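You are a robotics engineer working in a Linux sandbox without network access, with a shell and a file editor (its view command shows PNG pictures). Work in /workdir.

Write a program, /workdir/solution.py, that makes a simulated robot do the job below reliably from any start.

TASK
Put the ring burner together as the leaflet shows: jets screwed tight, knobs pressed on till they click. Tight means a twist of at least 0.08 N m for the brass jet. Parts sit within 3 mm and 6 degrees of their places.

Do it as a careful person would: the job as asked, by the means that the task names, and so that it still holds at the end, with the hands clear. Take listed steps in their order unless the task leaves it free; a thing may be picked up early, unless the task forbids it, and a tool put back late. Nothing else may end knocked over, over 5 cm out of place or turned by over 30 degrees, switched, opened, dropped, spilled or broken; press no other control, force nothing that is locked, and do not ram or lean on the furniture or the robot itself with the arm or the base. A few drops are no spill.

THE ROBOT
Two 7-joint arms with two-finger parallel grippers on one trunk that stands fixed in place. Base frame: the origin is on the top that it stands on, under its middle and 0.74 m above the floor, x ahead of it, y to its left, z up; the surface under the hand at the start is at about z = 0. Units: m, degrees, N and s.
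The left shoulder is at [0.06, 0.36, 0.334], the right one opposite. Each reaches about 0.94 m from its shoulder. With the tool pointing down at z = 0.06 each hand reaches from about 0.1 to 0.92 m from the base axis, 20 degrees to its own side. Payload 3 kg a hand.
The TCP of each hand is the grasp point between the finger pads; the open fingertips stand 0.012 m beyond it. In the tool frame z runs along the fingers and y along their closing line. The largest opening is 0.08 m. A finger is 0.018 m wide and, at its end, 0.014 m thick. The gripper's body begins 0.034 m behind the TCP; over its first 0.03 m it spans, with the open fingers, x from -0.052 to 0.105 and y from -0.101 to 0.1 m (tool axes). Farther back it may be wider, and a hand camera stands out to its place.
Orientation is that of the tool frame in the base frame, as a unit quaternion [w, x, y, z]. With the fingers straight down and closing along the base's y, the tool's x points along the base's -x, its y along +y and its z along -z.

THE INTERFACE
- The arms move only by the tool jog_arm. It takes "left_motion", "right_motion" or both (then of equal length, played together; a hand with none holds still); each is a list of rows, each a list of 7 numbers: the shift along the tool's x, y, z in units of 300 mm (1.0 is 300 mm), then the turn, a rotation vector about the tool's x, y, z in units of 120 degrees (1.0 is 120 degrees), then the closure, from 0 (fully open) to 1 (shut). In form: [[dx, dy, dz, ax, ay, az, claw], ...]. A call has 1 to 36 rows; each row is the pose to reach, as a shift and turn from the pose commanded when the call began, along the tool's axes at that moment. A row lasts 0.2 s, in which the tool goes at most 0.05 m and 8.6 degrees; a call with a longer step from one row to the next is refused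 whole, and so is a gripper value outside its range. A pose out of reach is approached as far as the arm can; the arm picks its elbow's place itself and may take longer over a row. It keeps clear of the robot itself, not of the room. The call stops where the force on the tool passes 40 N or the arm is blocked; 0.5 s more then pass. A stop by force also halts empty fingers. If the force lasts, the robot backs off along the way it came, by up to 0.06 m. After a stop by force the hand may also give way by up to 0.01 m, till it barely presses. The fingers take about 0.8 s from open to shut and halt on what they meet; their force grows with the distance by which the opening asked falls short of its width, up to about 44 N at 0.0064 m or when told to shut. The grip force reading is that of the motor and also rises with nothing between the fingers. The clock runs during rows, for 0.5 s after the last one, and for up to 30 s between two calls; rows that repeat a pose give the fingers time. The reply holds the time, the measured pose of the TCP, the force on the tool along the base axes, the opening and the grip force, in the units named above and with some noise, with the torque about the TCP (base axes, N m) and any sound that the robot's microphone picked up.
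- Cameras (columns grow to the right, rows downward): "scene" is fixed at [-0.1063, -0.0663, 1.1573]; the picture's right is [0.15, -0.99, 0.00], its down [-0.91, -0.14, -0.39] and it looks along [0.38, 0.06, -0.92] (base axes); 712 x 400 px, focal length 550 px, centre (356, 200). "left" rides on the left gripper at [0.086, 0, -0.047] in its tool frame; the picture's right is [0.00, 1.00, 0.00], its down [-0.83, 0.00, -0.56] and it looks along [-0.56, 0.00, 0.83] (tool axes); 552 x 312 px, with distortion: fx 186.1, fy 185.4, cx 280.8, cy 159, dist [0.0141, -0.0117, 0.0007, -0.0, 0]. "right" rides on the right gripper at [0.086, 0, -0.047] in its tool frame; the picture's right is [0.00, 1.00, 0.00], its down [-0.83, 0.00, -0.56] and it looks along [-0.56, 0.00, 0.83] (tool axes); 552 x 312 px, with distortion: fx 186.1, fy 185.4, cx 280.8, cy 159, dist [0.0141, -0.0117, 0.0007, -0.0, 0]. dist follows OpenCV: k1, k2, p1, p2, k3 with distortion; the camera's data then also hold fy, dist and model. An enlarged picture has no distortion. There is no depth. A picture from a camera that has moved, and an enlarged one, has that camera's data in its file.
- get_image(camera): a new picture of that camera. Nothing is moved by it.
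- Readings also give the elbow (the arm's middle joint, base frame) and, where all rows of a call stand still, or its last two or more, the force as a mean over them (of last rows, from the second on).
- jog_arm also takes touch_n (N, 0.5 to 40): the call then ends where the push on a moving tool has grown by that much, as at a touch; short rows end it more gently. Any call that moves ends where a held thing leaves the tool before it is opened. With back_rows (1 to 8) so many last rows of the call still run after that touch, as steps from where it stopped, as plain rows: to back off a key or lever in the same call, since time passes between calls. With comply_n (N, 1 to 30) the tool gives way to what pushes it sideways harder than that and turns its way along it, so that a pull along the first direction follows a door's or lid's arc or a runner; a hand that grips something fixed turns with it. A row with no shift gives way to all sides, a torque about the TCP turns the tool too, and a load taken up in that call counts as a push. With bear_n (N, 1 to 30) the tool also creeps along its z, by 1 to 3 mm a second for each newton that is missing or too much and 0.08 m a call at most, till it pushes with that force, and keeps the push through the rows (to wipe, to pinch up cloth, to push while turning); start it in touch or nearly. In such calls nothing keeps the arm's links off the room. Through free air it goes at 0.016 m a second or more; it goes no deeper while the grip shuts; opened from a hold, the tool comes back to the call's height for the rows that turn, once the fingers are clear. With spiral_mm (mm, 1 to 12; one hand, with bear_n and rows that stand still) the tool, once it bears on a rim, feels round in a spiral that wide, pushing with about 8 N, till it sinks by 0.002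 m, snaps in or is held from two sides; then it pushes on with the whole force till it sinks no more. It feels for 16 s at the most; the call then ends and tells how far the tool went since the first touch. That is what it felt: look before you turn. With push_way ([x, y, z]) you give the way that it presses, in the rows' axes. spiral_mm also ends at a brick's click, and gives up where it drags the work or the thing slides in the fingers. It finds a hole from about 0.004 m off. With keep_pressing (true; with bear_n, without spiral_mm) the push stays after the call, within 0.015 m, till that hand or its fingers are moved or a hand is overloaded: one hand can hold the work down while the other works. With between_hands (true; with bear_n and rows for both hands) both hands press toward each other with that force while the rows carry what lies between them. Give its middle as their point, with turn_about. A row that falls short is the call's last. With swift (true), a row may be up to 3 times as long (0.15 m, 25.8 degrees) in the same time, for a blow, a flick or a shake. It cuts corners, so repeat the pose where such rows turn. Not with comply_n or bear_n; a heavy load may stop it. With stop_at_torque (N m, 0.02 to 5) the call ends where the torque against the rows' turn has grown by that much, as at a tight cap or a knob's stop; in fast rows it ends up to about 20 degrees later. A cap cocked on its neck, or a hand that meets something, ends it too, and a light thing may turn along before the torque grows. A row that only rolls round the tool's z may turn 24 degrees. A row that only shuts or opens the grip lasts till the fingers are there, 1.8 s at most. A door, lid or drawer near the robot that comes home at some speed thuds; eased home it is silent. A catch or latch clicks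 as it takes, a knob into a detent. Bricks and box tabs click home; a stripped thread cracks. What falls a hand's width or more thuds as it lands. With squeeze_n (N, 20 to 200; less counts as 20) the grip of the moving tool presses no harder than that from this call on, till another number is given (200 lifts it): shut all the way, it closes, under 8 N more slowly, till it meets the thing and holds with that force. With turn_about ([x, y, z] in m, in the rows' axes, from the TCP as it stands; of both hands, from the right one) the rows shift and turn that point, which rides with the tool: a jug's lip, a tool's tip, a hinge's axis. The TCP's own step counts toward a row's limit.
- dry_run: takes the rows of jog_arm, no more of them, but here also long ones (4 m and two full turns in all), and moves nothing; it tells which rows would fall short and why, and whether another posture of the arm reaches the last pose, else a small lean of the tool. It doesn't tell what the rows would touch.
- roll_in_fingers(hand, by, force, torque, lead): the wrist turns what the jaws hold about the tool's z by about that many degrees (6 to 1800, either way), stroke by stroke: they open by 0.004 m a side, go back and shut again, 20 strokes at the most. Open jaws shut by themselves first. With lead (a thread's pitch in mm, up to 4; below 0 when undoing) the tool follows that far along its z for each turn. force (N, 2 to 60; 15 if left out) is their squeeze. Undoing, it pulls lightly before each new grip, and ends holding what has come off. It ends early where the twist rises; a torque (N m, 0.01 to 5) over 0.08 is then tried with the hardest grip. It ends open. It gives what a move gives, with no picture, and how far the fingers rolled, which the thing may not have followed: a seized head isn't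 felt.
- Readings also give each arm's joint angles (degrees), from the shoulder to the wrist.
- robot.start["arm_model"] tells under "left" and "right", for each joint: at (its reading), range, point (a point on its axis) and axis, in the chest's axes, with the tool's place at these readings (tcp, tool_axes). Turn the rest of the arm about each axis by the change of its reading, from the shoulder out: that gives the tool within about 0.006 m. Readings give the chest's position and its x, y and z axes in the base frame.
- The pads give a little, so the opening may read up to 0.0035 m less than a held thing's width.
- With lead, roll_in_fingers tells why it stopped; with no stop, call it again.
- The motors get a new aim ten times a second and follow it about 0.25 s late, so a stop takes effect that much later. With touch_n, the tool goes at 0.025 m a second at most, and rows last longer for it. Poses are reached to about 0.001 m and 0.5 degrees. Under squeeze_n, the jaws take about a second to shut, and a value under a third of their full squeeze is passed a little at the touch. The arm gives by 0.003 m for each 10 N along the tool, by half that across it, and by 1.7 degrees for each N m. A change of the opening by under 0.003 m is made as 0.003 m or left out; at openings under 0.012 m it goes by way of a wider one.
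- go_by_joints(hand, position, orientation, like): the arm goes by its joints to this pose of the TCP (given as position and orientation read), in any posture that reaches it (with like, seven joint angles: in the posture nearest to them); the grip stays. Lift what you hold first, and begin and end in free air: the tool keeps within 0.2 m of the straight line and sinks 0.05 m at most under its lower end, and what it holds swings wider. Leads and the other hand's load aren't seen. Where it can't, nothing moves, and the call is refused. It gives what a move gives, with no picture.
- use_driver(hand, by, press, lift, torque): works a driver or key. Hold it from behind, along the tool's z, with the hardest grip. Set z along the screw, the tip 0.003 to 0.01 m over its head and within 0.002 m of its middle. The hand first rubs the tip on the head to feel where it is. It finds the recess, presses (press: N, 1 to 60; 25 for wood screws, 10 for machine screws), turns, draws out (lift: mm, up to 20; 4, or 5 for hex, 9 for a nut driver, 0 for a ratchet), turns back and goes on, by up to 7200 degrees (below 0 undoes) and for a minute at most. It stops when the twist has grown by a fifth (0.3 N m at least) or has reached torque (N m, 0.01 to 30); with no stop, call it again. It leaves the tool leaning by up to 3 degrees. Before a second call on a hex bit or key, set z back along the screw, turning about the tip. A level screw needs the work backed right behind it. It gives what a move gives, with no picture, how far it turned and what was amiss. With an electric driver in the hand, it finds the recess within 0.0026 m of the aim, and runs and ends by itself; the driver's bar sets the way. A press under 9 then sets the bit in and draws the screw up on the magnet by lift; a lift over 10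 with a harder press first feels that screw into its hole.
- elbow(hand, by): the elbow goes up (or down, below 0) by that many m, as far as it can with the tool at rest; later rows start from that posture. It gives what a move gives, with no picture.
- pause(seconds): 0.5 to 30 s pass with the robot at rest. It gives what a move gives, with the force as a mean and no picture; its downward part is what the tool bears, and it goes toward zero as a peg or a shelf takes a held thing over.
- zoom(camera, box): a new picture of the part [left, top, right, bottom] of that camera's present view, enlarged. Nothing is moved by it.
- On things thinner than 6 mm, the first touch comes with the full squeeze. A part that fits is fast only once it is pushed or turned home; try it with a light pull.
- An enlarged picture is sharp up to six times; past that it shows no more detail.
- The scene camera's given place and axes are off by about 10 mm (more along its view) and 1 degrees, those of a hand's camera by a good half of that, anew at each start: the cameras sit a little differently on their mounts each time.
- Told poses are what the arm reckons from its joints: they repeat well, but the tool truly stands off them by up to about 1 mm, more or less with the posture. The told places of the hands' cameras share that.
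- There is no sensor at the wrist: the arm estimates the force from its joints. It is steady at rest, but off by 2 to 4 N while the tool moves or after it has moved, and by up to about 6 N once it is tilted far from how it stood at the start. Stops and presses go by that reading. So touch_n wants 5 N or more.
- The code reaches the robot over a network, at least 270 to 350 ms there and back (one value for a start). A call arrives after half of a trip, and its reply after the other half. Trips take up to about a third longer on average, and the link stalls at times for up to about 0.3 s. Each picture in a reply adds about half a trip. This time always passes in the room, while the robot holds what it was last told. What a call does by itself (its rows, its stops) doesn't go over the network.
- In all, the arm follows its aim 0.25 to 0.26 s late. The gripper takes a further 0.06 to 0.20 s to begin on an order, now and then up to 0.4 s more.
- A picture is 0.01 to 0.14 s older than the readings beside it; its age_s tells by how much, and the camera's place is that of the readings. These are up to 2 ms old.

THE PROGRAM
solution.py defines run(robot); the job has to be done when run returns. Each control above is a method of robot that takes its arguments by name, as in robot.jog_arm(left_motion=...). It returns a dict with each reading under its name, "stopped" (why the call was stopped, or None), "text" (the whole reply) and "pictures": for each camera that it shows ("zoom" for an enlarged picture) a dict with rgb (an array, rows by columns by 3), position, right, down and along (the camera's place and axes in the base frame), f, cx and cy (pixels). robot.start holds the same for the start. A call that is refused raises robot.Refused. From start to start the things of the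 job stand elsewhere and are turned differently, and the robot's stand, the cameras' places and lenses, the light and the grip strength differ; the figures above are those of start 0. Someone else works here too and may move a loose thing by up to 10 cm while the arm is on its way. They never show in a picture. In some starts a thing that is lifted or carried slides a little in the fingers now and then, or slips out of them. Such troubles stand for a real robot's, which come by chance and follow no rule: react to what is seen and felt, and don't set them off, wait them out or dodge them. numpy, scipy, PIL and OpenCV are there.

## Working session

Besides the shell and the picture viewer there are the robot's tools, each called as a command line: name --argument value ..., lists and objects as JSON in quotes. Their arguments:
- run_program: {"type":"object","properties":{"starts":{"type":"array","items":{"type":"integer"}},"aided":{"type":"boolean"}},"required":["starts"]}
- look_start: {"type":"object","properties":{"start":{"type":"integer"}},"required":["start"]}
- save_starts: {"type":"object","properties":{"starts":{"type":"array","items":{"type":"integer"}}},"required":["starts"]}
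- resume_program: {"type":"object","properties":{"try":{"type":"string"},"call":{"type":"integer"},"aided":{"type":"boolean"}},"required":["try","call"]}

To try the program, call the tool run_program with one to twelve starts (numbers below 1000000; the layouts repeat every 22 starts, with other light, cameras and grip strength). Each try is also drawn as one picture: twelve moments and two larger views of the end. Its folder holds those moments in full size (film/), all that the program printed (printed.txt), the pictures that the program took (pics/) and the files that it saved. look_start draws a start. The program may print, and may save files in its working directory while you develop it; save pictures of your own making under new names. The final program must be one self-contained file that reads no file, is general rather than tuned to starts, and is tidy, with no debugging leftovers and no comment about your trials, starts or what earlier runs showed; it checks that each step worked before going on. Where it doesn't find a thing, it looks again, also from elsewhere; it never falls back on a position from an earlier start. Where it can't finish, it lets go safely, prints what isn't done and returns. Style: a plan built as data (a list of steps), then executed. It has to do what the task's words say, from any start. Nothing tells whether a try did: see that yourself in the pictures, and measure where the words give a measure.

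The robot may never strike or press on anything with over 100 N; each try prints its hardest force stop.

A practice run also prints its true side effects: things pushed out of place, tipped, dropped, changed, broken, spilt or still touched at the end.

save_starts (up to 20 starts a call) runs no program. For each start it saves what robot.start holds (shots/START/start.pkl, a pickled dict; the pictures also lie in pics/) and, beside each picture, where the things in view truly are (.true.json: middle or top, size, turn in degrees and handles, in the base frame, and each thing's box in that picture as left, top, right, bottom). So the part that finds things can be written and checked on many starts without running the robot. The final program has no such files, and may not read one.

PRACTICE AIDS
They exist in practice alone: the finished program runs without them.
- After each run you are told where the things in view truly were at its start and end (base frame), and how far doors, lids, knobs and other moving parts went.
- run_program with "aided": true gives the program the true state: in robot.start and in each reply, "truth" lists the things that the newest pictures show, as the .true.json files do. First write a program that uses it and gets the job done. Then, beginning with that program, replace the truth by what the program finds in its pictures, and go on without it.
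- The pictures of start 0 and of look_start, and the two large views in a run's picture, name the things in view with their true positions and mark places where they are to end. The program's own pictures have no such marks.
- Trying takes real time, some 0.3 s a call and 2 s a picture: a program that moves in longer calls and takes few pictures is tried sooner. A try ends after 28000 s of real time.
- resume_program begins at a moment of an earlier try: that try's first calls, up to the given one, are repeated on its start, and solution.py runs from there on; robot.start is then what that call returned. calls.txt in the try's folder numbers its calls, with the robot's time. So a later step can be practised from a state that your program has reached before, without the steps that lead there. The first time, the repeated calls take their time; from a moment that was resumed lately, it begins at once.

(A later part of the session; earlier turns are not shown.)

```bash
cd /workdir && cat src/f_room.py; cat tmp/barmodel.py; cat tmp/t48.py
```

```text
# ---------------------------------------------------------------- keeping clear

FAR = 40 * MM
TRAVEL_HEIGHT = 0.17
ANY_SWAY = 90
# The left arm's posture out of the way, with its shoulder turned to leave room in front, and an easy one.
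PARKED, EASY = (-12, -16, 78, 128, 16, 56, 0), np.radians([0, 0, 0, 130, 0, 50, 0])
# Joint moves that leave a downward tool's orientation about as it is.
LEVEL_MOVES = np.array([(1, 0, 0, 0, 0, 0, 1), (0, 1, 0, -1, 0, 0, 0), (0, 0, 0, 1, 0, -1, 0)])
WALL = Shape([block(705, 900, -1500, 1500, 0, 1500), block(640, 900, 480, 1500, 70, 260)], step=100)
UNSEEN = Shape([Prism([[(520, 0), (680, 280), (800, 280), (800, 0)]], (-700, 700), ON_EDGE)], step=100)
POLE = Shape([block(-100, 92, -28, 28, 60, 128), Lathe([(0, 0), (48, 0), (48, 110), (42, 110), (42, 950), (0, 950)])],
             step=30)
FOOT = Shape([Prism([[(74, -40), (74, 40), (25, 97), (-20, 97), (-155, 75), (-155, -75), (-20, -97), (25, -97)]],
                    (0, 18)), Lathe([(0, 0), (70, 0), (58, 100), (56, 200), (0, 200)])], step=20)

# The robot keeps its arms out of this space around the pole, and its hands out of this one around each foot.
TRUNK = Shape([Lathe([(0, 0), (60, 0), (60, 950), (0, 950)])], step=30)
BARRED = Shape([Lathe([(0, 0), (101, 0), (101, 150), (88, 175), (88, 200), (0, 200)])], step=20)


def clearance(points, bodies, radii=0.0):
    """The least distance, up to FAR, from each set of points or balls to the placed shapes."""
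    sets = points.reshape(-1, *points.shape[-2:])
    radii, gaps = np.broadcast_to(radii, sets.shape[1]), np.full(len(sets), FAR)
    axes = np.ascontiguousarray(sets.transpose(2, 0, 1))
    low, high = axes.min(2), axes.max(2)
    for shape, T in bodies:
        middle = apply(T, shape.middle)[:, None]
        reach = (np.abs(T[:3, :3]) @ shape.half + radii.max() + FAR)[:, None]
        rows = np.flatnonzero(((low < middle + reach) & (high > middle - reach)).all(0))
        if len(rows):
            row, point = np.nonzero((np.abs(axes[:, rows] - middle[..., None]) < reach[..., None]).all(0))
            np.minimum.at(gaps, rows[row], shape.distance(apply(inverse(T), sets[rows[row], point])) - radii[point])
    return gaps.reshape(points.shape[:-2])


def finger_points(gap):
    return np.vstack([apply(T, FINGER.skin(3.5 * MM)) for T in finger_places(gap)])


def finger_corners(gap):
    return np.array(list(itertools.product((-9 * MM, 9 * MM), (-gap / 2, gap / 2), (12 * MM,))))


@dataclass(eq=False)
class Thing:
    """A part; it has no pose while it is held or lost."""
    kind: object
    T: np.ndarray
    fitted: bool = False
    clicked: bool = False


class Room:
    """The two arms among everything that they must not hit.

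    Shunned are the moves that went wrong; daring is by how many mm less room will do for a grip in a tight place."""

    def __init__(self, robot):
        self.arms = [Arm(robot, "left"), Arm(robot, "right")]
        self.fixtures = [(WALL, np.eye(4)), (POLE, np.eye(4))]
        self.fixtures += [(FOOT, pose(arm.links.shoulder * (1, 1, 0))) for arm in self.arms]
        self.barred = [(BARRED, T) for _, T in self.fixtures[2:]]
        self.board = self.frame = None
        self.holders, self.things = [], []
        self.shunned, self.daring = [], 0

    def other(self, arm):
        return self.arms[arm is self.arms[0]]

    def blame(self, arm, final):
        """How much speaks against a move of the arm to that pose, from like ones that went wrong."""
        return sum(weight for move, weight in self.shunned if move.arm is arm and close(move.final, final, 25, 20))

    def allows(self, poses):
        """Whether the robot lets a hand go to each of these poses."""
        return clearance(apply(poses, PALM.skin(10 * MM)), self.barred) > 3 * MM

    def bodies(self, *left_out):
        if self.frame is None:
            return self.fixtures + [(UNSEEN, np.eye(4))]
        return (self.fixtures + [(LEAFLET, self.board), (BOARD, self.board)] + [(FRAME, self.frame)][FRAME in left_out:]
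                + [(HOLDER, T) for T in self.holders]
                + [(thing.kind.shape, thing.T) for thing in self.things if thing.T is not None and thing not in left_out])

    @staticmethod
    def parked(arm):
        return np.radians(PARKED) * np.where(np.arange(7) % 2, 1, arm.links.side)

    def is_parked(self, arm):
        return close(arm.T, arm.links.tool(self.parked(arm)), 30, 15)

    def arm_clearance(self, arm, q, beside=None):
        """How far the links keep from the room, from each other and from the other arm in the posture beside."""
        balls = arm.links.balls(q)
        moving = BALL_LINK >= 1
        links = moving & ~HAND_BALLS
        other = self.other(arm)
        if beside is None:
            beside = other.q if self.is_parked(other) else self.parked(other)
        across = np.linalg.norm(balls[:, moving, None] - other.links.balls(beside), axis=-1)
        across -= BALL_RADIUS[moving, None] + BALL_RADIUS + BALL_MARGIN
        return np.min([arm.links.own_clearance(balls), across.min((1, 2)),
                       clearance(balls[:, links], self.bodies() + [(TRUNK, np.eye(4))], BALL_RADIUS[links]),
                       (balls[:, links, 2] - BALL_RADIUS[links]).min(1) - 20 * MM], axis=0)

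    def postures(self, arm, targets):
        """The easiest posture for each target and its cost, which is infinite where there is none."""
        q, reached = arm.links.postures(targets)
        play, stretch = arm.links.play(q), np.maximum(1.5 - q[..., 3], 0)
        twist = np.abs(q[..., [2, 4]]).sum(2) + 0.2 * np.abs(q[..., 6] - (arm.links.low[6] + arm.links.high[6]) / 2)
        ease = np.where(reached & (play > 4) & (stretch < 0.7), twist + 8 * stretch + 3 * np.maximum(1 - play / 20, 0), np.inf)
        ranks, costs = ease.argsort(1).argsort(1), np.full(ease.shape, np.inf)
        for first, last in (0, 1), (1, 5), (5, 24):
            tried = (ranks >= first) & (ranks < last) & (ease < costs.min(1, keepdims=True))
            if tried.any():
                room = self.arm_clearance(arm, q[tried])
                costs[tried] = np.where(room > 8 * MM, ease[tried] + 3 * (1 - room / FAR), np.inf)
        return q[np.arange(len(q)), costs.argmin(1)], costs.min(1)

    def follow(self, arm, q, targets):
        """The postures near q that reach the targets, and which of them do so with room to spare."""
        q, reached = arm.links.follow(q, targets)
        return q, reached & (arm.links.play(q) > 4) & (self.arm_clearance(arm, q) > 8 * MM)

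    def passage(self, arm):
        load = (arm.held.kind, arm.held_at) if arm.held else ()
        return Passage(self, arm, self.bodies() + self.barred, arm.gap, *load, beside=self.other(arm).q)

    def rise(self, arm):
        """Takes the hand up to travelling height, by feel where no way is known to be clear."""
        q = self.passage(arm).raised(arm.q)
        if q is None:
            arm.creep(shifted(arm.T, 60 * MM * Z))
        elif q is not arm.q:
            with suppress(Shortfall):
                arm.glide(arm.links.tool(q))

    def cross(self, arm, q):
        """Takes the raised arm over everything and down into the posture q."""
        passage = self.passage(arm)
        stops = passage.route(arm.q, q)
        if stops is None:
            legs = passage.route(arm.q, self.parked(arm)), passage.route(self.parked(arm), q)
            if None in legs:
                raise Setback(f"the {arm.name} arm finds no clear way")
            stops = legs[0] + legs[1]
        for stop in stops:
            arm.swing(stop)
        if stops[-1] is not q:
            arm.glide(arm.links.tool(q), 20 * MM)

    def travel(self, arm, q, gap=None):
        """Takes the arm to the posture q, with the other one out of the way; empty fingers go to the gap."""
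        other = self.other(arm)
        if not self.is_parked(other):
            self.rise(other)
            self.cross(other, self.parked(other))
        regrip = gap is not None and abs(gap - arm.gap) > 2 * MM
        if np.abs(q - arm.q).max() < 0.35 and not regrip:
            if self.passage(arm).straight(arm.q, arm.links.tool(q)) is not None:
                return arm.glide(arm.links.tool(q), 15 * MM)
        self.rise(arm)
        if regrip:
            arm.set_gap(gap)
        self.cross(arm, q)

    def station(self, arm, eye, points):
        """Brings the hand camera to the eye point, turned so that it sees the points past the fingers."""
        turns = [pointing_down(yaw, tilt) for yaw in range(0, 360, 15) for tilt in (-35, -25, -15, 0, 15, 30)]
        poses = np.array([pose(eye - R @ CAMERA[:3, 3], R) for R in turns])
        spread = np.array([np.abs((arm.pixels(points, T) - (280, 120)) / (260, 120)).max() for T in poses])
        poses, spread = poses[np.argsort(spread)[:48]], np.sort(spread)[:48]
        q, costs = self.postures(arm, poses)
        costs += 6 * spread
        costs[clearance(apply(poses, self.passage(arm).points), self.bodies()) < 20 * MM] = np.inf
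        if not np.isfinite(costs.min()):
            raise Setback(f"the {arm.name} camera can't get there")
        self.travel(arm, q[costs.argmin()], FULL_GAP)


class Passage:
    """Ways for one arm past the bodies, with its fingers at the gap and maybe a part of some kind between them."""

    def __init__(self, room, arm, bodies, gap, kind=None, held_at=None, beside=None):
        self.room, self.arm, self.links, self.bodies, self.beside = room, arm, arm.links, bodies, beside
        load = [apply(held_at, kind.shape.skin()[::2])] if kind else []
        self.points = np.vstack([PALM.skin(10 * MM), finger_points(gap)[::2], *load])
        self.sway = kind.sway if kind else ANY_SWAY

    def leeway(self, q, thin=1):
        """For each posture how far the links and the hand keep from things, and the hand from the table."""
        hand = apply(self.links.tool(q), self.points[::thin])
        return np.c_[self.room.arm_clearance(self.arm, q, self.beside), clearance(hand, self.bodies),
                     hand[..., 2].min(1) - TRAVEL_HEIGHT + 45 * MM]

    def tilts(self, q):
        return np.degrees(np.arccos(np.clip(-self.links.tool(q)[:, 2, 2], -1, 1)))

    def straight(self, q, goal):
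        """The posture in which a straight move from q to the goal ends, or None where that way isn't clear."""
        postures = self.links.trace(q, between(self.links.tool(q), goal, 15 * MM))
        if postures is None or self.links.play(postures).min() < min(2, self.links.play(q) - 2):
            return None
        leeway = self.leeway(postures)[:, :2]
        return postures[-1] if np.all(leeway > np.minimum(leeway[0], 8 * MM) - 3 * MM) else None

    def raised(self, q):
        """The posture at or near travelling height that a straight move from q leads to, or None."""
        T = self.links.tool(q)
        outward = unit((T[:3, 3] - self.links.shoulder) * (1, 1, 0))
        for less, lean in itertools.product((0, 40 * MM), (0, 0.3, -0.3, 0.7)):
            rise = TRAVEL_HEIGHT - less - apply(T, self.points)[:, 2].min()
            end = q if rise < 5 * MM else self.straight(q, shifted(T, rise * (Z + lean * outward)))
            if end is not None:
                return end
        return None

    def route(self, start, end):
        """Postures to swing through from the posture start to over the posture end, or None."""
        end = self.raised(end)
        if start is None or end is None:
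            return None
        ends = np.array([start, end])
        spare, steepest = self.leeway(ends, 3), self.tilts(ends).max() + self.sway

        def free(q):
            needed = (spare - 3 * MM + 15 * MM * np.abs(q[:, None] - ends).max(2, keepdims=True)).min(1)
            return ((self.leeway(q, 3) > np.minimum(needed, 20 * MM)).all(1) & (self.tilts(q) < steepest)
                    & (self.links.play(q) > 1))

        def linked(a, b):
            return bool(free(np.linspace(a, b, int(np.degrees(np.abs(b - a).max()) / 4) + 3)[1:-1]).all())

        return [end] if linked(start, end) else detour(start, end, free, linked, len(self.room.shunned))


def detour(start, end, free, linked, seed):
    """A short chain of linked postures from start (left out) to end, sought among free ones drawn by chance."""
    chance, count = np.random.default_rng(seed), 500
    stops = start + (end - start) * (chance.uniform(-0.1, 1.1, (count, 1)) + chance.normal(0, 0.2, (count, 7))).clip(0, 1)
    stops[:, 1:6] += chance.uniform(-0.2, 1.2, (count, 1)).clip(0, 1) * (EASY - stops)[:, 1:6]
    stops += chance.normal(0, 0.2, (count, len(LEVEL_MOVES))) @ LEVEL_MOVES
    stops = np.vstack([start, end, stops[free(stops)][:150]])
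    lengths = 0.5 + cdist(stops, stops)
    lengths[0, 1] = lengths[1, 0] = np.inf
    tried = set()
    while len(tried) < 400:
        before = dijkstra(lengths, indices=0, return_predecessors=True)[1]
        chain = [1]
        while chain[0] > 0:
            chain.insert(0, before[chain[0]])
        if chain[0] < 0:
            return None
        for a, b in sorted(zip(chain, chain[1:]), key=min):
            if (a, b) not in tried and not linked(stops[a], stops[b]):
                lengths[a, b] = lengths[b, a] = np.inf
                lengths[max(a, b)] *= 1.05
            tried.add((a, b))
            if np.isinf(lengths[a, b]):
                break
        else:
            return list(stops[chain[1:-1]]) + [end]
    return None
src=open('/workdir/tmp/t48.py').read(); exec(src[src.index('def seg'):src.index('p0=np')]); BP=pickle.load(open('/workdir/tmp/barfit.pkl','rb'))
def truebar(F,detail=False):
    Ts=shifted(F,-np.array([0.06,-0.36,0])); Ts[:,:3,3]*=1000; return model(BP,Ts,detail)*MM
exec(open('/workdir/vdev.py').read())
rows=[r for r in pickle.load(open('tmp/probe_rows.pkl','rb')) if r['arm']=='left']
base=np.array([0.06,-0.36,0]); Ts=np.array([shifted(r['T'],-base) for r in rows]); Ts[:,:3,3]*=1000
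def seg(a,b,n): return np.linspace(a,b,n)
def model(p,Ts,detail=False):
    (R0,Rm,Rt,zt,R1,cx,cy,ex,exy, hx0,hy0,hx1,hy1,hz0,hz1,hr, bx,by,bz0,bz1, cxa,cza,cxb,czb,cw)=p
    parts=[]
    hand=np.vstack([seg((sx*hx,-hy,z),(sx*hx,hy,z),21) for sx in(-1,1) for hx,hy,z in((hx0,hy0,hz0),(hx1,hy1,hz1),((hx0+hx1)/2,(hy0+hy1)/2,(hz0+hz1)/2))])
    box=np.vstack([seg((bx,-by,z),(bx,by,z),7) for z in (bz0,(bz0+bz1)/2,bz1)])
    cam=np.vstack([seg((x,-cw,z),(x,cw,z),5) for x,z in ((cxa,cza),(cxb,czb))])
    out=[]
    for P,r in((hand,hr),(box,0),(cam,0)):
        W=apply(Ts,P); x=W[...,0]-cx; y=W[...,1]-cy; rad=np.hypot(x,y); b=np.arctan2(y,x); z=W[...,2]
        R=np.interp(z,(40,90,140),(R0,Rm,Rt))+ex*np.cos(4*b)+exy*np.sin(4*b)
        low=np.hypot(np.maximum(rad-R+35,0),np.maximum(z-zt,0))-35
        out.append(np.minimum(low,rad-R1).min(1)-r)
    out=np.array(out); return out if detail else out.min(0)
p0=np.array([100,100,100,140,85,0,0,0,0, 8,90,18,90,-46,-88,12, -52,21,-48,-86, 92,-46,105,-62,14.])
names='R0,Rm,Rt,zt,R1,cx,cy,ex,exy,hx0,hy0,hx1,hy1,hz0,hz1,hr,bx,by,bz0,bz1,cxa,cza,cxb,czb,cw'.split(',')
sig=np.array([20]*9+[8]*7+[2,8,8,8]+[4,4,2,4,8])
f=least_squares(lambda p:np.r_[model(p,Ts),(p-p0)/sig],p0,loss='cauchy',f_scale=1.0,diff_step=None,x_scale=1)
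print(dict(zip(names,f.x.round(1)))); e=model(f.x,Ts); w=model(f.x,Ts,True).argmin(0)
for k in range(3): print(k,(w==k).sum(),np.percentile(e[w==k],[2,10,25,50,75,90,98]).round(1))
pickle.dump(f.x,open('tmp/barfit.pkl','wb'))
for i in np.argsort(-e)[:25]: print(e[i].round(1),w[i],Ts[i,:3,3].round(),Ts[i,:3,2].round(2),Ts[i,:3,0].round(2),np.degrees(rows[i]['q']).round())
```

```bash
cd /workdir && cat src/h_moves.py src/j_plan.py
```

```text
# ---------------------------------------------------------------- choosing grips and ways

HOVER = 55 * MM
# Places on the table, in the board's axes.
TABLE = np.stack(np.meshgrid(np.arange(-0.34, 0.33, CELL), np.arange(-0.7, 0.71, CELL), 0), -1).reshape(-1, 3)
UPRIGHT, LYING = 0, 90
# The room in mm that the fingers and the rest of the hand need. Less is asked of a move the further it has come.
Margins = namedtuple("Margins", "fingers palm")
PICK_PLANNED, PICK_SEEN = Margins(0.7, 3), Margins(0, 1.5)
SEAT_PLANNED, SEAT_HELD, SEAT_SEEN = Margins(-1.2, 4.5), Margins(-1.8, 2.5), Margins(-2.5, 1.5)
# What a move costs more each time that it went wrong or that the arm fell short in it, and when it is given up.
WENT_WRONG, FELL_SHORT, GIVEN_UP = 6, 25, 45
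# The tool comes to the hover pose in the posture q and goes on to the final pose with its fingers at the gap.
# The part, so wide between the pads, has the pose held_at in the tool's frame.
Move = namedtuple("Move", "cost arm q hover final gap width held_at")


def eased(margins, by):
    return Margins(margins.fingers - by / 2, margins.palm - by)


def nudged(move, final):
    """The move with a slightly different final pose, or None where that is far from its own."""
    if close(final, move.final, 8, 6):
        return move._replace(final=final, hover=shifted(final, move.hover[:3, 3] - move.final[:3, 3]))
    return None


def varied(options, count):
    """So many of the first moves, leaving out those that are much like an earlier one."""
    given = []
    for move in options:
        if not any(move.arm is other.arm and np.abs(move.q - other.q).max() < 0.6 for other in given):
            given.append(move)
            yield move
            if len(given) == count:
                return


def grip_poses(grip):
    """Tool poses in a part's frame, the same once the closing fingers have turned the part into line, and their costs."""
    found = []
    for tip, lean, degrees, aside, skew in itertools.product(*grip[1:6]):
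        height, lined_up = tip + 6 * abs(np.cos(np.radians(lean))) + 9 * abs(np.sin(np.radians(lean))), 90 * round(skew / 90)
        T = mm(R=turn(Z, degrees)) @ mm(*aside, height, turn(Y, 180 + lean)) @ mm(z=-6)
        found.append((T @ mm(R=turn(Z, skew)), T @ mm(R=turn(Z, lined_up)),
                      abs(lean) / 15 + 1.5 * grip.tips.index(tip) + abs(skew - lined_up) / 5))
    return map(np.array, zip(*found))


def hand_costs(poses, gap, bodies, own=(), margins=PICK_PLANNED):
    """What it costs that the hand comes near things at these poses; infinite where it touches them or its own part."""
    fingers, costs = finger_points(gap), np.zeros(len(poses))
    tips = fingers[:, 2] > 7 * MM
    for points, needed, ample in [(fingers[tips], margins.fingers, 0.7), (PALM.skin(10 * MM), margins.palm, 15),
                                  (fingers[~tips], margins.fingers, 5)]:
        for chunk in np.array_split(np.flatnonzero(np.isfinite(costs)), len(poses) // 200 + 1):
            if len(chunk):
                placed = apply(poses[chunk], points)
                room = np.minimum(clearance(placed, bodies), placed[..., 2].min(1)) / MM
                free = np.minimum(room, clearance(placed, own) / MM) > needed
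                costs[chunk] += np.where(free, 3 * np.maximum(1 - room / ample, 0), np.inf)
    return costs


def hover_poses(finals, backs, gap, bodies, margins):
    """For each final pose the first of the poses so far back from which the hand gets there, and which have one."""
    palm, fingers = PALM.skin(10 * MM), finger_points(gap)
    needed = np.repeat((margins.palm, margins.fingers), (len(palm), len(fingers))) * MM - 0.5 * MM
    hovers, found = finals.copy(), np.zeros(len(finals), bool)
    for back in backs:
        free = ~found
        for share in 1, 0.65, 0.3:
            hands = apply(shifted(finals, share * back)[free], np.vstack([palm, fingers]))
            free[free] = clearance(hands, bodies, needed) > 0
        hovers[free], found = shifted(finals, back)[free], found | free
    return hovers, found


def moves(room, arms, finals, ways_in, costs, gap, width, holds):
    """Moves to the cheaper final poses from the hover poses that ways_in gives for them, the best first."""
    order = np.argsort(costs)[:min(720, np.isfinite(costs).sum())]
    holds, found = np.broadcast_to(holds, finals.shape), {arm: [] for arm in arms}
    for first in range(0, len(order), 72):
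        wanting = [arm for arm in arms if len(found[arm]) < 6]
        if not wanting:
            break
        hovers, free = ways_in(finals[order[first:first + 72]])
        hovers, chosen = hovers[free], order[first:first + 72][free]
        for arm in wanting if free.any() else ():
            q, strains = room.postures(arm, finals[chosen])
            q, good = room.follow(arm, q, hovers)
            places = hovers[:, :3, 3]
            rises, outward = np.maximum(TRAVEL_HEIGHT - places[:, 2:], 0), unit((places - arm.links.shoulder) * (1, 1, 0))
            good &= np.isfinite(strains) & np.any(
                [room.follow(arm, q, shifted(hovers, rises * (Z + lean * outward)))[1] for lean in (0, 0.7)], axis=0)
            for index, hover, posture, strain in zip(chosen[good], hovers[good], q[good], strains[good]):
                way, blame = np.abs(posture - arm.q).max(), room.blame(arm, finals[index])
                cost = costs[index] + strain + min(2.0, 3 * way) + 0.15 * way + blame
                if blame < GIVEN_UP:
                    found[arm].append(Move(cost, arm, posture, hover, finals[index], gap, width, holds[index]))
    return sorted(itertools.chain(*found.values()), key=lambda move: move.cost)


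def from_above(height, gap, bodies, margins):
    return lambda finals: hover_poses(finals, [height * MM * Z], gap, bodies, margins)


def slightness(kind, holds):
    """What it costs that the pads reach only a little over the line along which a round part is widest."""
    if not kind.spine:
        return 0.0
    x, _, z = np.moveaxis(apply(holds, np.outer(kind.spine, Z) * MM), -1, 0) / MM
    depth = np.minimum(9 - np.abs(x), 12 - z).max(1)
    return np.where(depth > 2.5, 1.5 * np.maximum(5 - depth, 0), np.inf)


def picks(room, kind, T, grip, bodies, price=lambda held_at: 0.0):
    """Moves that bring the open fingers round a part at T; the price of a hold says how well it serves later."""
    poses, lined_up, costs = grip_poses(grip)
    margins = eased(PICK_PLANNED, room.daring)
    centred = T @ poses
    possible = (centred[:, 2, 2] < -0.3) & (np.abs(centred[:, 2, 1]) < (0.45 if abs(T[2, 2]) > 0.7 else 0.15))
    possible &= angle(T[:3, 2], Z) <= grip.steepest
    costs = costs[possible] + 4 * np.abs(centred[possible, 2, 1])
    lifts = np.array([0, 1.5, 3, 4.5][:2 if T[2, 2] > 0.99 else 4])
    centred, lined_up = (np.vstack([shifted(T @ column[possible], lift * MM * Z) for lift in lifts])
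                         for column in (poses, lined_up))
    holds = np.linalg.inv(lined_up) @ T
    costs = (costs + lifts[:, None]).ravel() + slightness(kind, holds)
    costs[np.isfinite(costs)] += [price(held_at) for held_at in holds[np.isfinite(costs)]]
    centred, holds, costs = (column[np.isfinite(costs)] for column in (centred, holds, costs))
    for rank, (margin, sweep) in enumerate(grip.openings if len(costs) else ()):
        finals, gap = centred @ mm(y=sweep), (grip.width + 2 * (margin + abs(sweep))) * MM
        total = costs + 2 * rank + hand_costs(finals, gap, bodies, [(kind.shape, T)], margins)
        total[np.isfinite(total)] += np.where(room.allows(finals[np.isfinite(total)]), 0, np.inf)
        if sweep:
            total += hand_costs(finals, grip.width * MM, bodies, margins=margins)
            total[np.abs(headroom(kind.shape, finals @ holds, bodies) - headroom(kind.shape, T, bodies)) > MM] = np.inf

        def ways_in(finals):
            backs = -finals[:, :3, 2], Z, unit(Z * 2 + finals[:, :3, 2] * (1, 1, 0))
            return hover_poses(finals, [HOVER * back for back in backs], gap, bodies + [(kind.shape, T)], margins)

        yield from moves(room, room.arms, finals, ways_in, total, gap, grip.width * MM, holds)


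def seating_costs(kind, finals, gap, bodies, margins):
    return hand_costs(shifted(finals, kind.stop * MM * Z), gap, bodies, margins=margins)


def seatings(room, arm, kind, held_at, width, seat, bodies, margins=SEAT_PLANNED):
    """Moves that put a held part on its seat."""
    if angle(held_at[:3, 2], -Z) > max(abs(lean) for grip in kind.grips for lean in grip.leans) + 5:
        return []
    finals = np.array([seat @ mm(R=turn(Z, degrees)) @ inverse(held_at) for degrees in kind.turns])
    gap = width + kind.slack * MM
    return moves(room, [arm], finals, from_above(kind.entry + 22, gap, bodies, margins),
                 seating_costs(kind, finals, gap, bodies, margins), gap, width, held_at)


def righting(kind, held_at, aim):
    """The tool's tilt that sets a held part down nearest to the aimed tilt, and how far it stays off it."""
    hand = np.vstack([finger_corners(0), PALM.creases[0]])
    tilts = np.arange(-70, 71)
    ups = np.c_[np.sin(np.radians(tilts)), np.zeros(len(tilts)), -np.cos(np.radians(tilts))]
    needed = np.where(hand[:, 2] > 0, 0.8 * MM, 6 * MM)
    drops = (ups @ apply(held_at, kind.shape.creases[0][::5]).T).min(1) - (ups @ hand.T - needed).min(1)
    misses = np.abs(np.degrees(np.arccos(np.clip(ups @ held_at[:3, 2], -1, 1))) - aim)
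    misses = np.where(drops > 0, 200 + 10 * drops / MM, misses)
    best = np.argmin(misses + np.abs(tilts) / 10)
    return tilts[best], misses[best]


def free_spots(room, shape, near, bodies):
    """Level places on the board or the table with room around them, spread out, the nearest first."""
    places = apply(room.board, TABLE[np.abs(TABLE[:, 1]) < 0.61])[:, :2]
    spots = floors(places[(places[:, 0] > 0.17) & (places[:, 0] < 0.51) & (np.abs(places[:, 1]) < 0.66)], bodies)
    spots = spots[spots[:, 2] < BOARD_TOP + 2 * MM]
    ring = circle(shape.radius + 10 * MM, 0, 10 * MM)[0]
    under = clearance((spots[:, None] + ring - 2 * MM * Z)[..., None, :], [(BOARD, room.board)]) < 0
    level = under.all(1) | (spots[:, 2] < 2 * MM) & ~under.any(1)
    around = np.vstack([circle(radius * shape.radius, z * MM, 10 * MM)[0] for z in (15, 60) for radius in (0.1, 0.5, 1)])
    others = [body for body in bodies if body[0] is not BOARD]
    chosen = []
    for spot in sorted(spots[level & (clearance(spots[:, None] + around, others) > 22 * MM)],
                       key=lambda spot: np.linalg.norm(spot - near)):
        if len(chosen) < 14 and all(np.linalg.norm(spot - other) > 35 * MM + 5 * MM * len(chosen) for other in chosen):
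            chosen.append(spot)
    return chosen


def set_downs(room, arm, kind, held_at, width, tilt, spot, bodies):
    """Moves that put a held part down on the spot, with the tool at that tilt."""
    finals = np.array([resting(kind.shape, pointing_down(yaw, tilt) @ held_at[:3, :3], spot) @ inverse(held_at)
                       for yaw in range(0, 360, 20)])
    gap = width + 12 * MM
    finals = shifted(finals, max(spot[2] + MM - apply(finals[0], finger_points(gap))[:, 2].min(), 0) * Z)
    return moves(room, [arm], finals, from_above(30, gap, bodies, PICK_PLANNED), hand_costs(finals, gap, bodies),
                 gap, width, held_at)


def come_to_rest(kind, T, aim):
    """The pose that a part takes when it is let go at T, close to the aimed tilt."""
    R = swing(T[:3, 2], Z if aim == UPRIGHT else T[:3, 2] * (1, 1, 0)) @ T[:3, :3]
    ground = np.r_[apply(T, kind.shape.middle)[:2], apply(T, kind.shape.creases[0])[:, 2].min()]
    return turned_right(kind, resting(kind.shape, R, ground), [], [])


class Planner:
    """Chooses how a part gets to its seat: straight from where it lies, or by way of setting it down anew."""

    def __init__(self, room, kind, seat, bodies):
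        self.room, self.kind, self.seat, self.bodies = room, kind, seat, bodies + room.barred
        self.seating_costs, self.onward_costs = {}, {}

    def can_come(self, move):
        """Whether the empty hand gets to the move."""
        return Passage(self.room, move.arm, self.bodies, move.gap).route(Room.parked(move.arm), move.q) is not None

    def can_carry(self, q, move):
        """Whether the loaded hand gets from the posture q to the move."""
        passage = Passage(self.room, move.arm, self.bodies, move.width, self.kind, move.held_at)
        return passage.route(passage.raised(q), move.q) is not None

    def seating(self, arm, q, held_at, width, margins=SEAT_PLANNED):
        """The best move that takes the held part from the posture q to its seat, or None."""
        options = seatings(self.room, arm, self.kind, held_at, width, self.seat, self.bodies, margins)
        return next((move for move in options[:2] + options[2::3][:3] if self.can_carry(q, move)), None)

    def seating_cost(self, move):
        axes = move.held_at[:3, 2:].round(3).ravel(), move.held_at[:3, 0].round(1) * (self.kind.turns != ALL_ROUND)
        key = (move.arm, *np.concatenate(axes))
        if key not in self.seating_costs:
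            options = seatings(self.room, move.arm, self.kind, move.held_at, move.width, self.seat, self.bodies)
            self.seating_costs[key] = options[0].cost if options else np.inf
        return self.seating_costs[key]

    def direct(self, T):
        """The best move that takes the part at T in a hold in which it can be seated, or None."""
        best = None
        for rank, grip in enumerate(self.kind.grips):
            bound = best.cost - 1 if best else np.inf
            if bound < 6 + 3 * rank:
                break
            options = [move._replace(cost=move.cost + 2 * rank + self.seating_cost(move) / 2)
                       for move in itertools.islice(picks(self.room, self.kind, T, grip, self.bodies), 40)]
            options = sorted((move for move in options if move.cost < bound), key=lambda move: move.cost)
            best = next((move for move in varied(options, 4)
                         if self.can_come(move) and self.seating(move.arm, move.q, move.held_at, move.width)), best)
        return best

    def righting_picks(self, T, aim):
        """Moves that take the part at T in a hold in which it can be set down at the aimed tilt."""

        def price(held_at):
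            miss = righting(self.kind, held_at, aim)[1]
            return miss / 5 if miss < 0.85 * self.kind.regrips[aim].play else np.inf

        for grip in self.kind.regrips[aim].grips:
            yield from varied(picks(self.room, self.kind, T, grip, self.bodies, price), 4)

    @cached_property
    def spots(self):
        return free_spots(self.room, self.kind.shape, self.seat[:3, 3], self.bodies)

    def onward_cost(self, move, aim):
        """What it costs to take the part on from where the move sets it down at the aimed tilt."""
        T = come_to_rest(self.kind, move.final @ move.held_at, aim)
        key = tuple(T[:3, 2:].round(2).ravel())
        if key not in self.onward_costs:
            onward = self.direct(T) if aim == UPRIGHT else self.indirect(T, [UPRIGHT])
            self.onward_costs[key] = onward.cost if onward else np.inf
        return self.onward_costs[key]

    def put_down(self, arm, q, held_at, width, aim, anyhow=False, content=np.inf):
        """The best move from the posture q that sets the part down at the aimed tilt in a handy place, or anyhow.

        The search ends at the first place from which taking the part on costs less than content."""
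        tilt, miss = righting(self.kind, held_at, aim)
        if miss >= self.kind.regrips[aim].play and not anyhow:
            return None
        options = [move._replace(cost=move.cost + 0.2 * rank + 2 * choice) for rank, spot in enumerate(self.spots)
                   for choice, move in enumerate(varied(
                       set_downs(self.room, arm, self.kind, held_at, width, tilt, spot, self.bodies), 2))]
        priced = ((0 if anyhow else self.onward_cost(move, aim), move) for move in sorted(options, key=lambda move: move.cost))
        found = []
        for onward, move in itertools.islice((pair for pair in priced if np.isfinite(pair[0])), 6):
            if self.can_carry(q, move):
                found.append(move._replace(cost=move.cost + onward))
                if onward < content:
                    break
        return min(found, key=lambda move: move.cost, default=None)

    def parking(self, arm, anyhow):
        """The best move that sets the arm's part down, upright if its hold allows that, and the aimed tilt."""
        aims = [aim for aim, regrip in self.kind.regrips.items() if righting(self.kind, arm.held_at, aim)[1] < regrip.play]
        for aim, forced in [(aim, False) for aim in aims[:1]] + anyhow * [(min(aims, default=UPRIGHT), True)]:
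            if move := self.put_down(arm, arm.q, arm.held_at, arm.held_width, aim, forced, 16 if aim == UPRIGHT else 28):
                return move, aim
        return None, None

    def indirect(self, T, aims=(UPRIGHT, LYING)):
        """The best move that takes the part at T so that it can be set down in a handier way, or None."""
        for aim in filter(self.kind.regrips.get, aims if T[2, 2] < 0.85 else [UPRIGHT]):
            for move in self.righting_picks(T, aim):
                if self.can_come(move) and self.put_down(move.arm, move.q, move.held_at, move.width, aim):
                    return move._replace(cost=move.cost + 10 + aim)
        return None
# ---------------------------------------------------------------- the plan (lengths in mm, angles in degrees)

ALL_ROUND = tuple(range(0, 360, 15))
ANY_LEAN = [lean for lean in range(-175, 181, 5) if abs(lean) <= 70 or lean % 15 == 0]
# A family of grips: the width between the pads, how far over the part's foot the fingertips may end, how far the tool
# may lean off the part's axis, the turns about that axis at which it may come, how far off the axis, its own turns,
# its openings (the room that an open finger leaves, and how far the closing fingers sweep the part along), and how
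# far the part may be tilted.
Grip = namedtuple("Grip", "width tips leans approaches asides skews openings steepest",
                  defaults=((0,), ALL_ROUND, ((0, 0),), (0,), ((5, 0), (2.5, 0)), 180))
# A way of setting a part down: how many degrees off the aimed tilt it may be let go, and the grips that take it for that.
Regrip = namedtuple("Regrip", "play grips")


def leaning(width, tips, approaches=ALL_ROUND):
    return tuple(Grip(width, tips, leans, approaches) for leans in ((0,), (-15, 15), (-30, 30)))


@dataclass(frozen=True, eq=False)
class Kind:
    name: str
    shape: Shape
    colour: str
    grips: tuple                        # those in which it can be seated, the better ones first
    regrips: dict                       # the ways of setting it down, by their tilts
    entry: float                        # the height over its seat at which it begins to meet its mates
    turns: tuple = ALL_ROUND            # the turns about its axis at which it sits right
    stop: float = 0                     # the height over its seat below which the hand can't follow it
    slack: float = 7                    # how far the fingers open to let it go there
    sway: float = ANY_SWAY              # how far it may tilt on the way
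    spine: tuple = ()                   # the heights at which a round part has its full width
    reversible: bool = False
    attitudes: tuple = SMALL_ATTITUDES


def small(name, shape, colour, grips, **others):
    """A kind of round part that fits between the fingers and may lie any way."""
    usual, length = grips[0], 2 * shape.middle[2] / MM
    sweep = (FULL_GAP / MM - usual.width) / 2 - 2.5
    leaned = usual._replace(leans=ANY_LEAN)
    swept = leaned._replace(openings=[(2.5, share * sweep) for share in (-0.5, 0.5, -1, 1)])
    shallow = Grip(usual.width, [tip for tip in max(usual.tips) + np.arange(-6, 7, 3) if tip > 0],
                   range(-40, 41, 5), asides=[(x, 0) for x in range(-6, 7, 3)],
                   openings=[(2.5, share * sweep) for share in (0, -0.5, 0.5, -1, 1)], steepest=50)
    skewed = Grip(usual.width, (*usual.tips, min(usual.tips) - 6, max(usual.tips) + 6), (-90, 90),
                  skews=(-45, -30, -15, 15, 30, 45), openings=((9, 0),))
    endwise = Grip(length, (length / 2 - 9,), (-90, 90), skews=(75, 90, 105), openings=((7, 0),))
    regrips = {UPRIGHT: Regrip(26, (leaned, shallow, swept)), LYING: Regrip(26, (leaned, skewed, endwise, swept))}
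    spine = tuple(z for z in range(int(length) + 1) if shape.distance(np.array([usual.width / 2 - 1.6, 0, z]) * MM) < 0.3 * MM)
    return Kind(name, shape, colour, grips, regrips, spine=spine, **others)


def ring(name, shape, colour, **others):
    """A kind of large, heavy ring, which is taken across its band and kept level."""
    grips = (Grip(45, (5,), asides=((0, -68), (0, 68))),)
    return Kind(name, shape, colour, grips, {UPRIGHT: Regrip(26, grips)}, slack=3.5, sway=8,
                attitudes=RING_ATTITUDES, **others)


SUPPORT_GRIPS = (*leaning(10, (66,), (180,)), Grip(10, (66,), (0, -15, 15), (0,)),
                 Grip(10, (74,), (35, 45), (180,), ((25, 0), (35, 0))))
BY_FACES = Grip(10, (66, 45, 20), ANY_LEAN, (0, 180))
BY_EDGES = Grip(21, (42, 30), (-65, -55, -45, 45, 55, 65), (90, 270), ((-4, 0), (4, 0)))
SUPPORT_REGRIPS = {UPRIGHT: Regrip(3, (BY_FACES, BY_EDGES)),
                   LYING: Regrip(26, (BY_FACES, Grip(21, (45, 30, 10), (-105, -90, -75, 75, 90, 105), (90, 270))))}
KINDS = {kind.name: kind for kind in [
    ring("flame ring", FLAME_RING, "brass", entry=6, stop=2),
    small("flame cap", CAP, "brass", (Grip(56, (5.5,)),), entry=5, stop=1.5, slack=3),
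    small("collar", COLLAR, "copper", leaning(43.6, (2, 7, 11)), entry=60, stop=17, reversible=True),
    small("knob", KNOB, "red", leaning(33.5, (2, 6, 10)), entry=12),
    small("jet", JET, "brass", (Grip(17, (2,)),), entry=8.5),
    ring("burner ring", BURNER_RING, "grey", entry=7.5, turns=(0, 180)),
    small("tube", TUBE, "grey", leaning(36, (30, 18, 8)), entry=32),
    small("cup", CUP, "grey", leaning(56, (2, 7, 10)), entry=7.5),
    Kind("pan support", SUPPORT, "black", SUPPORT_GRIPS, SUPPORT_REGRIPS, entry=27, turns=(0,),
         attitudes=SUPPORT_ATTITUDES)]}

# A step fastens a part of a kind on its seat in the frame, where it rests on the parts of the steps named as mates.
Step = namedtuple("Step", "name kind seat mates fasten")


def build_plan():
    studs = dict(zip(("middle", "right", "left"), STUDS))
    rows = [(f"{side} jet", "jet", mm(*at, 28), (), Job.screw) for side, at in studs.items()]
    rows += [(f"{side} tube", "tube", mm(*at, 20), (), Job.set_in) for side, at in studs.items()]
    rows += [(f"{side} collar", "collar", mm(*at, 23), (f"{side} tube",), Job.slip_over) for side, at in studs.items()]
    rows += [("cup", "cup", mm(z=75.4), ("middle tube",), Job.set_in),
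             ("burner ring", "burner ring", mm(z=75.4), ("right tube", "left tube"), Job.set_in),
             ("flame ring", "flame ring", mm(z=87.4), ("burner ring",), Job.set_in),
             ("flame cap", "flame cap", mm(z=87.7), ("cup",), Job.set_in)]
    rows += [(f"pan support {number}", "pan support", at @ mm(z=35), (), Job.set_in)
             for number, at in enumerate(SOCKETS, 1)]
    rows += [(f"{side} knob", "knob", mm(*at, 36), (), Job.press) for side, at in zip(("right", "left"), STEMS)]
    return [Step(name, KINDS[kind], seat, mates, fasten) for name, kind, seat, mates, fasten in rows]


def run(robot):
    plan = build_plan()
    job = Job(robot, plan)
    try:
        for step in plan:
            job.carry_out(step)
    except Setback as setback:
        print(f"Stopped: {setback}.")
    job.withdraw()
    undone = [step.name for step in plan if step.name not in job.done]
    print(f"Not done: {', '.join(undone)}." if undone else "The burner is put together.")
```

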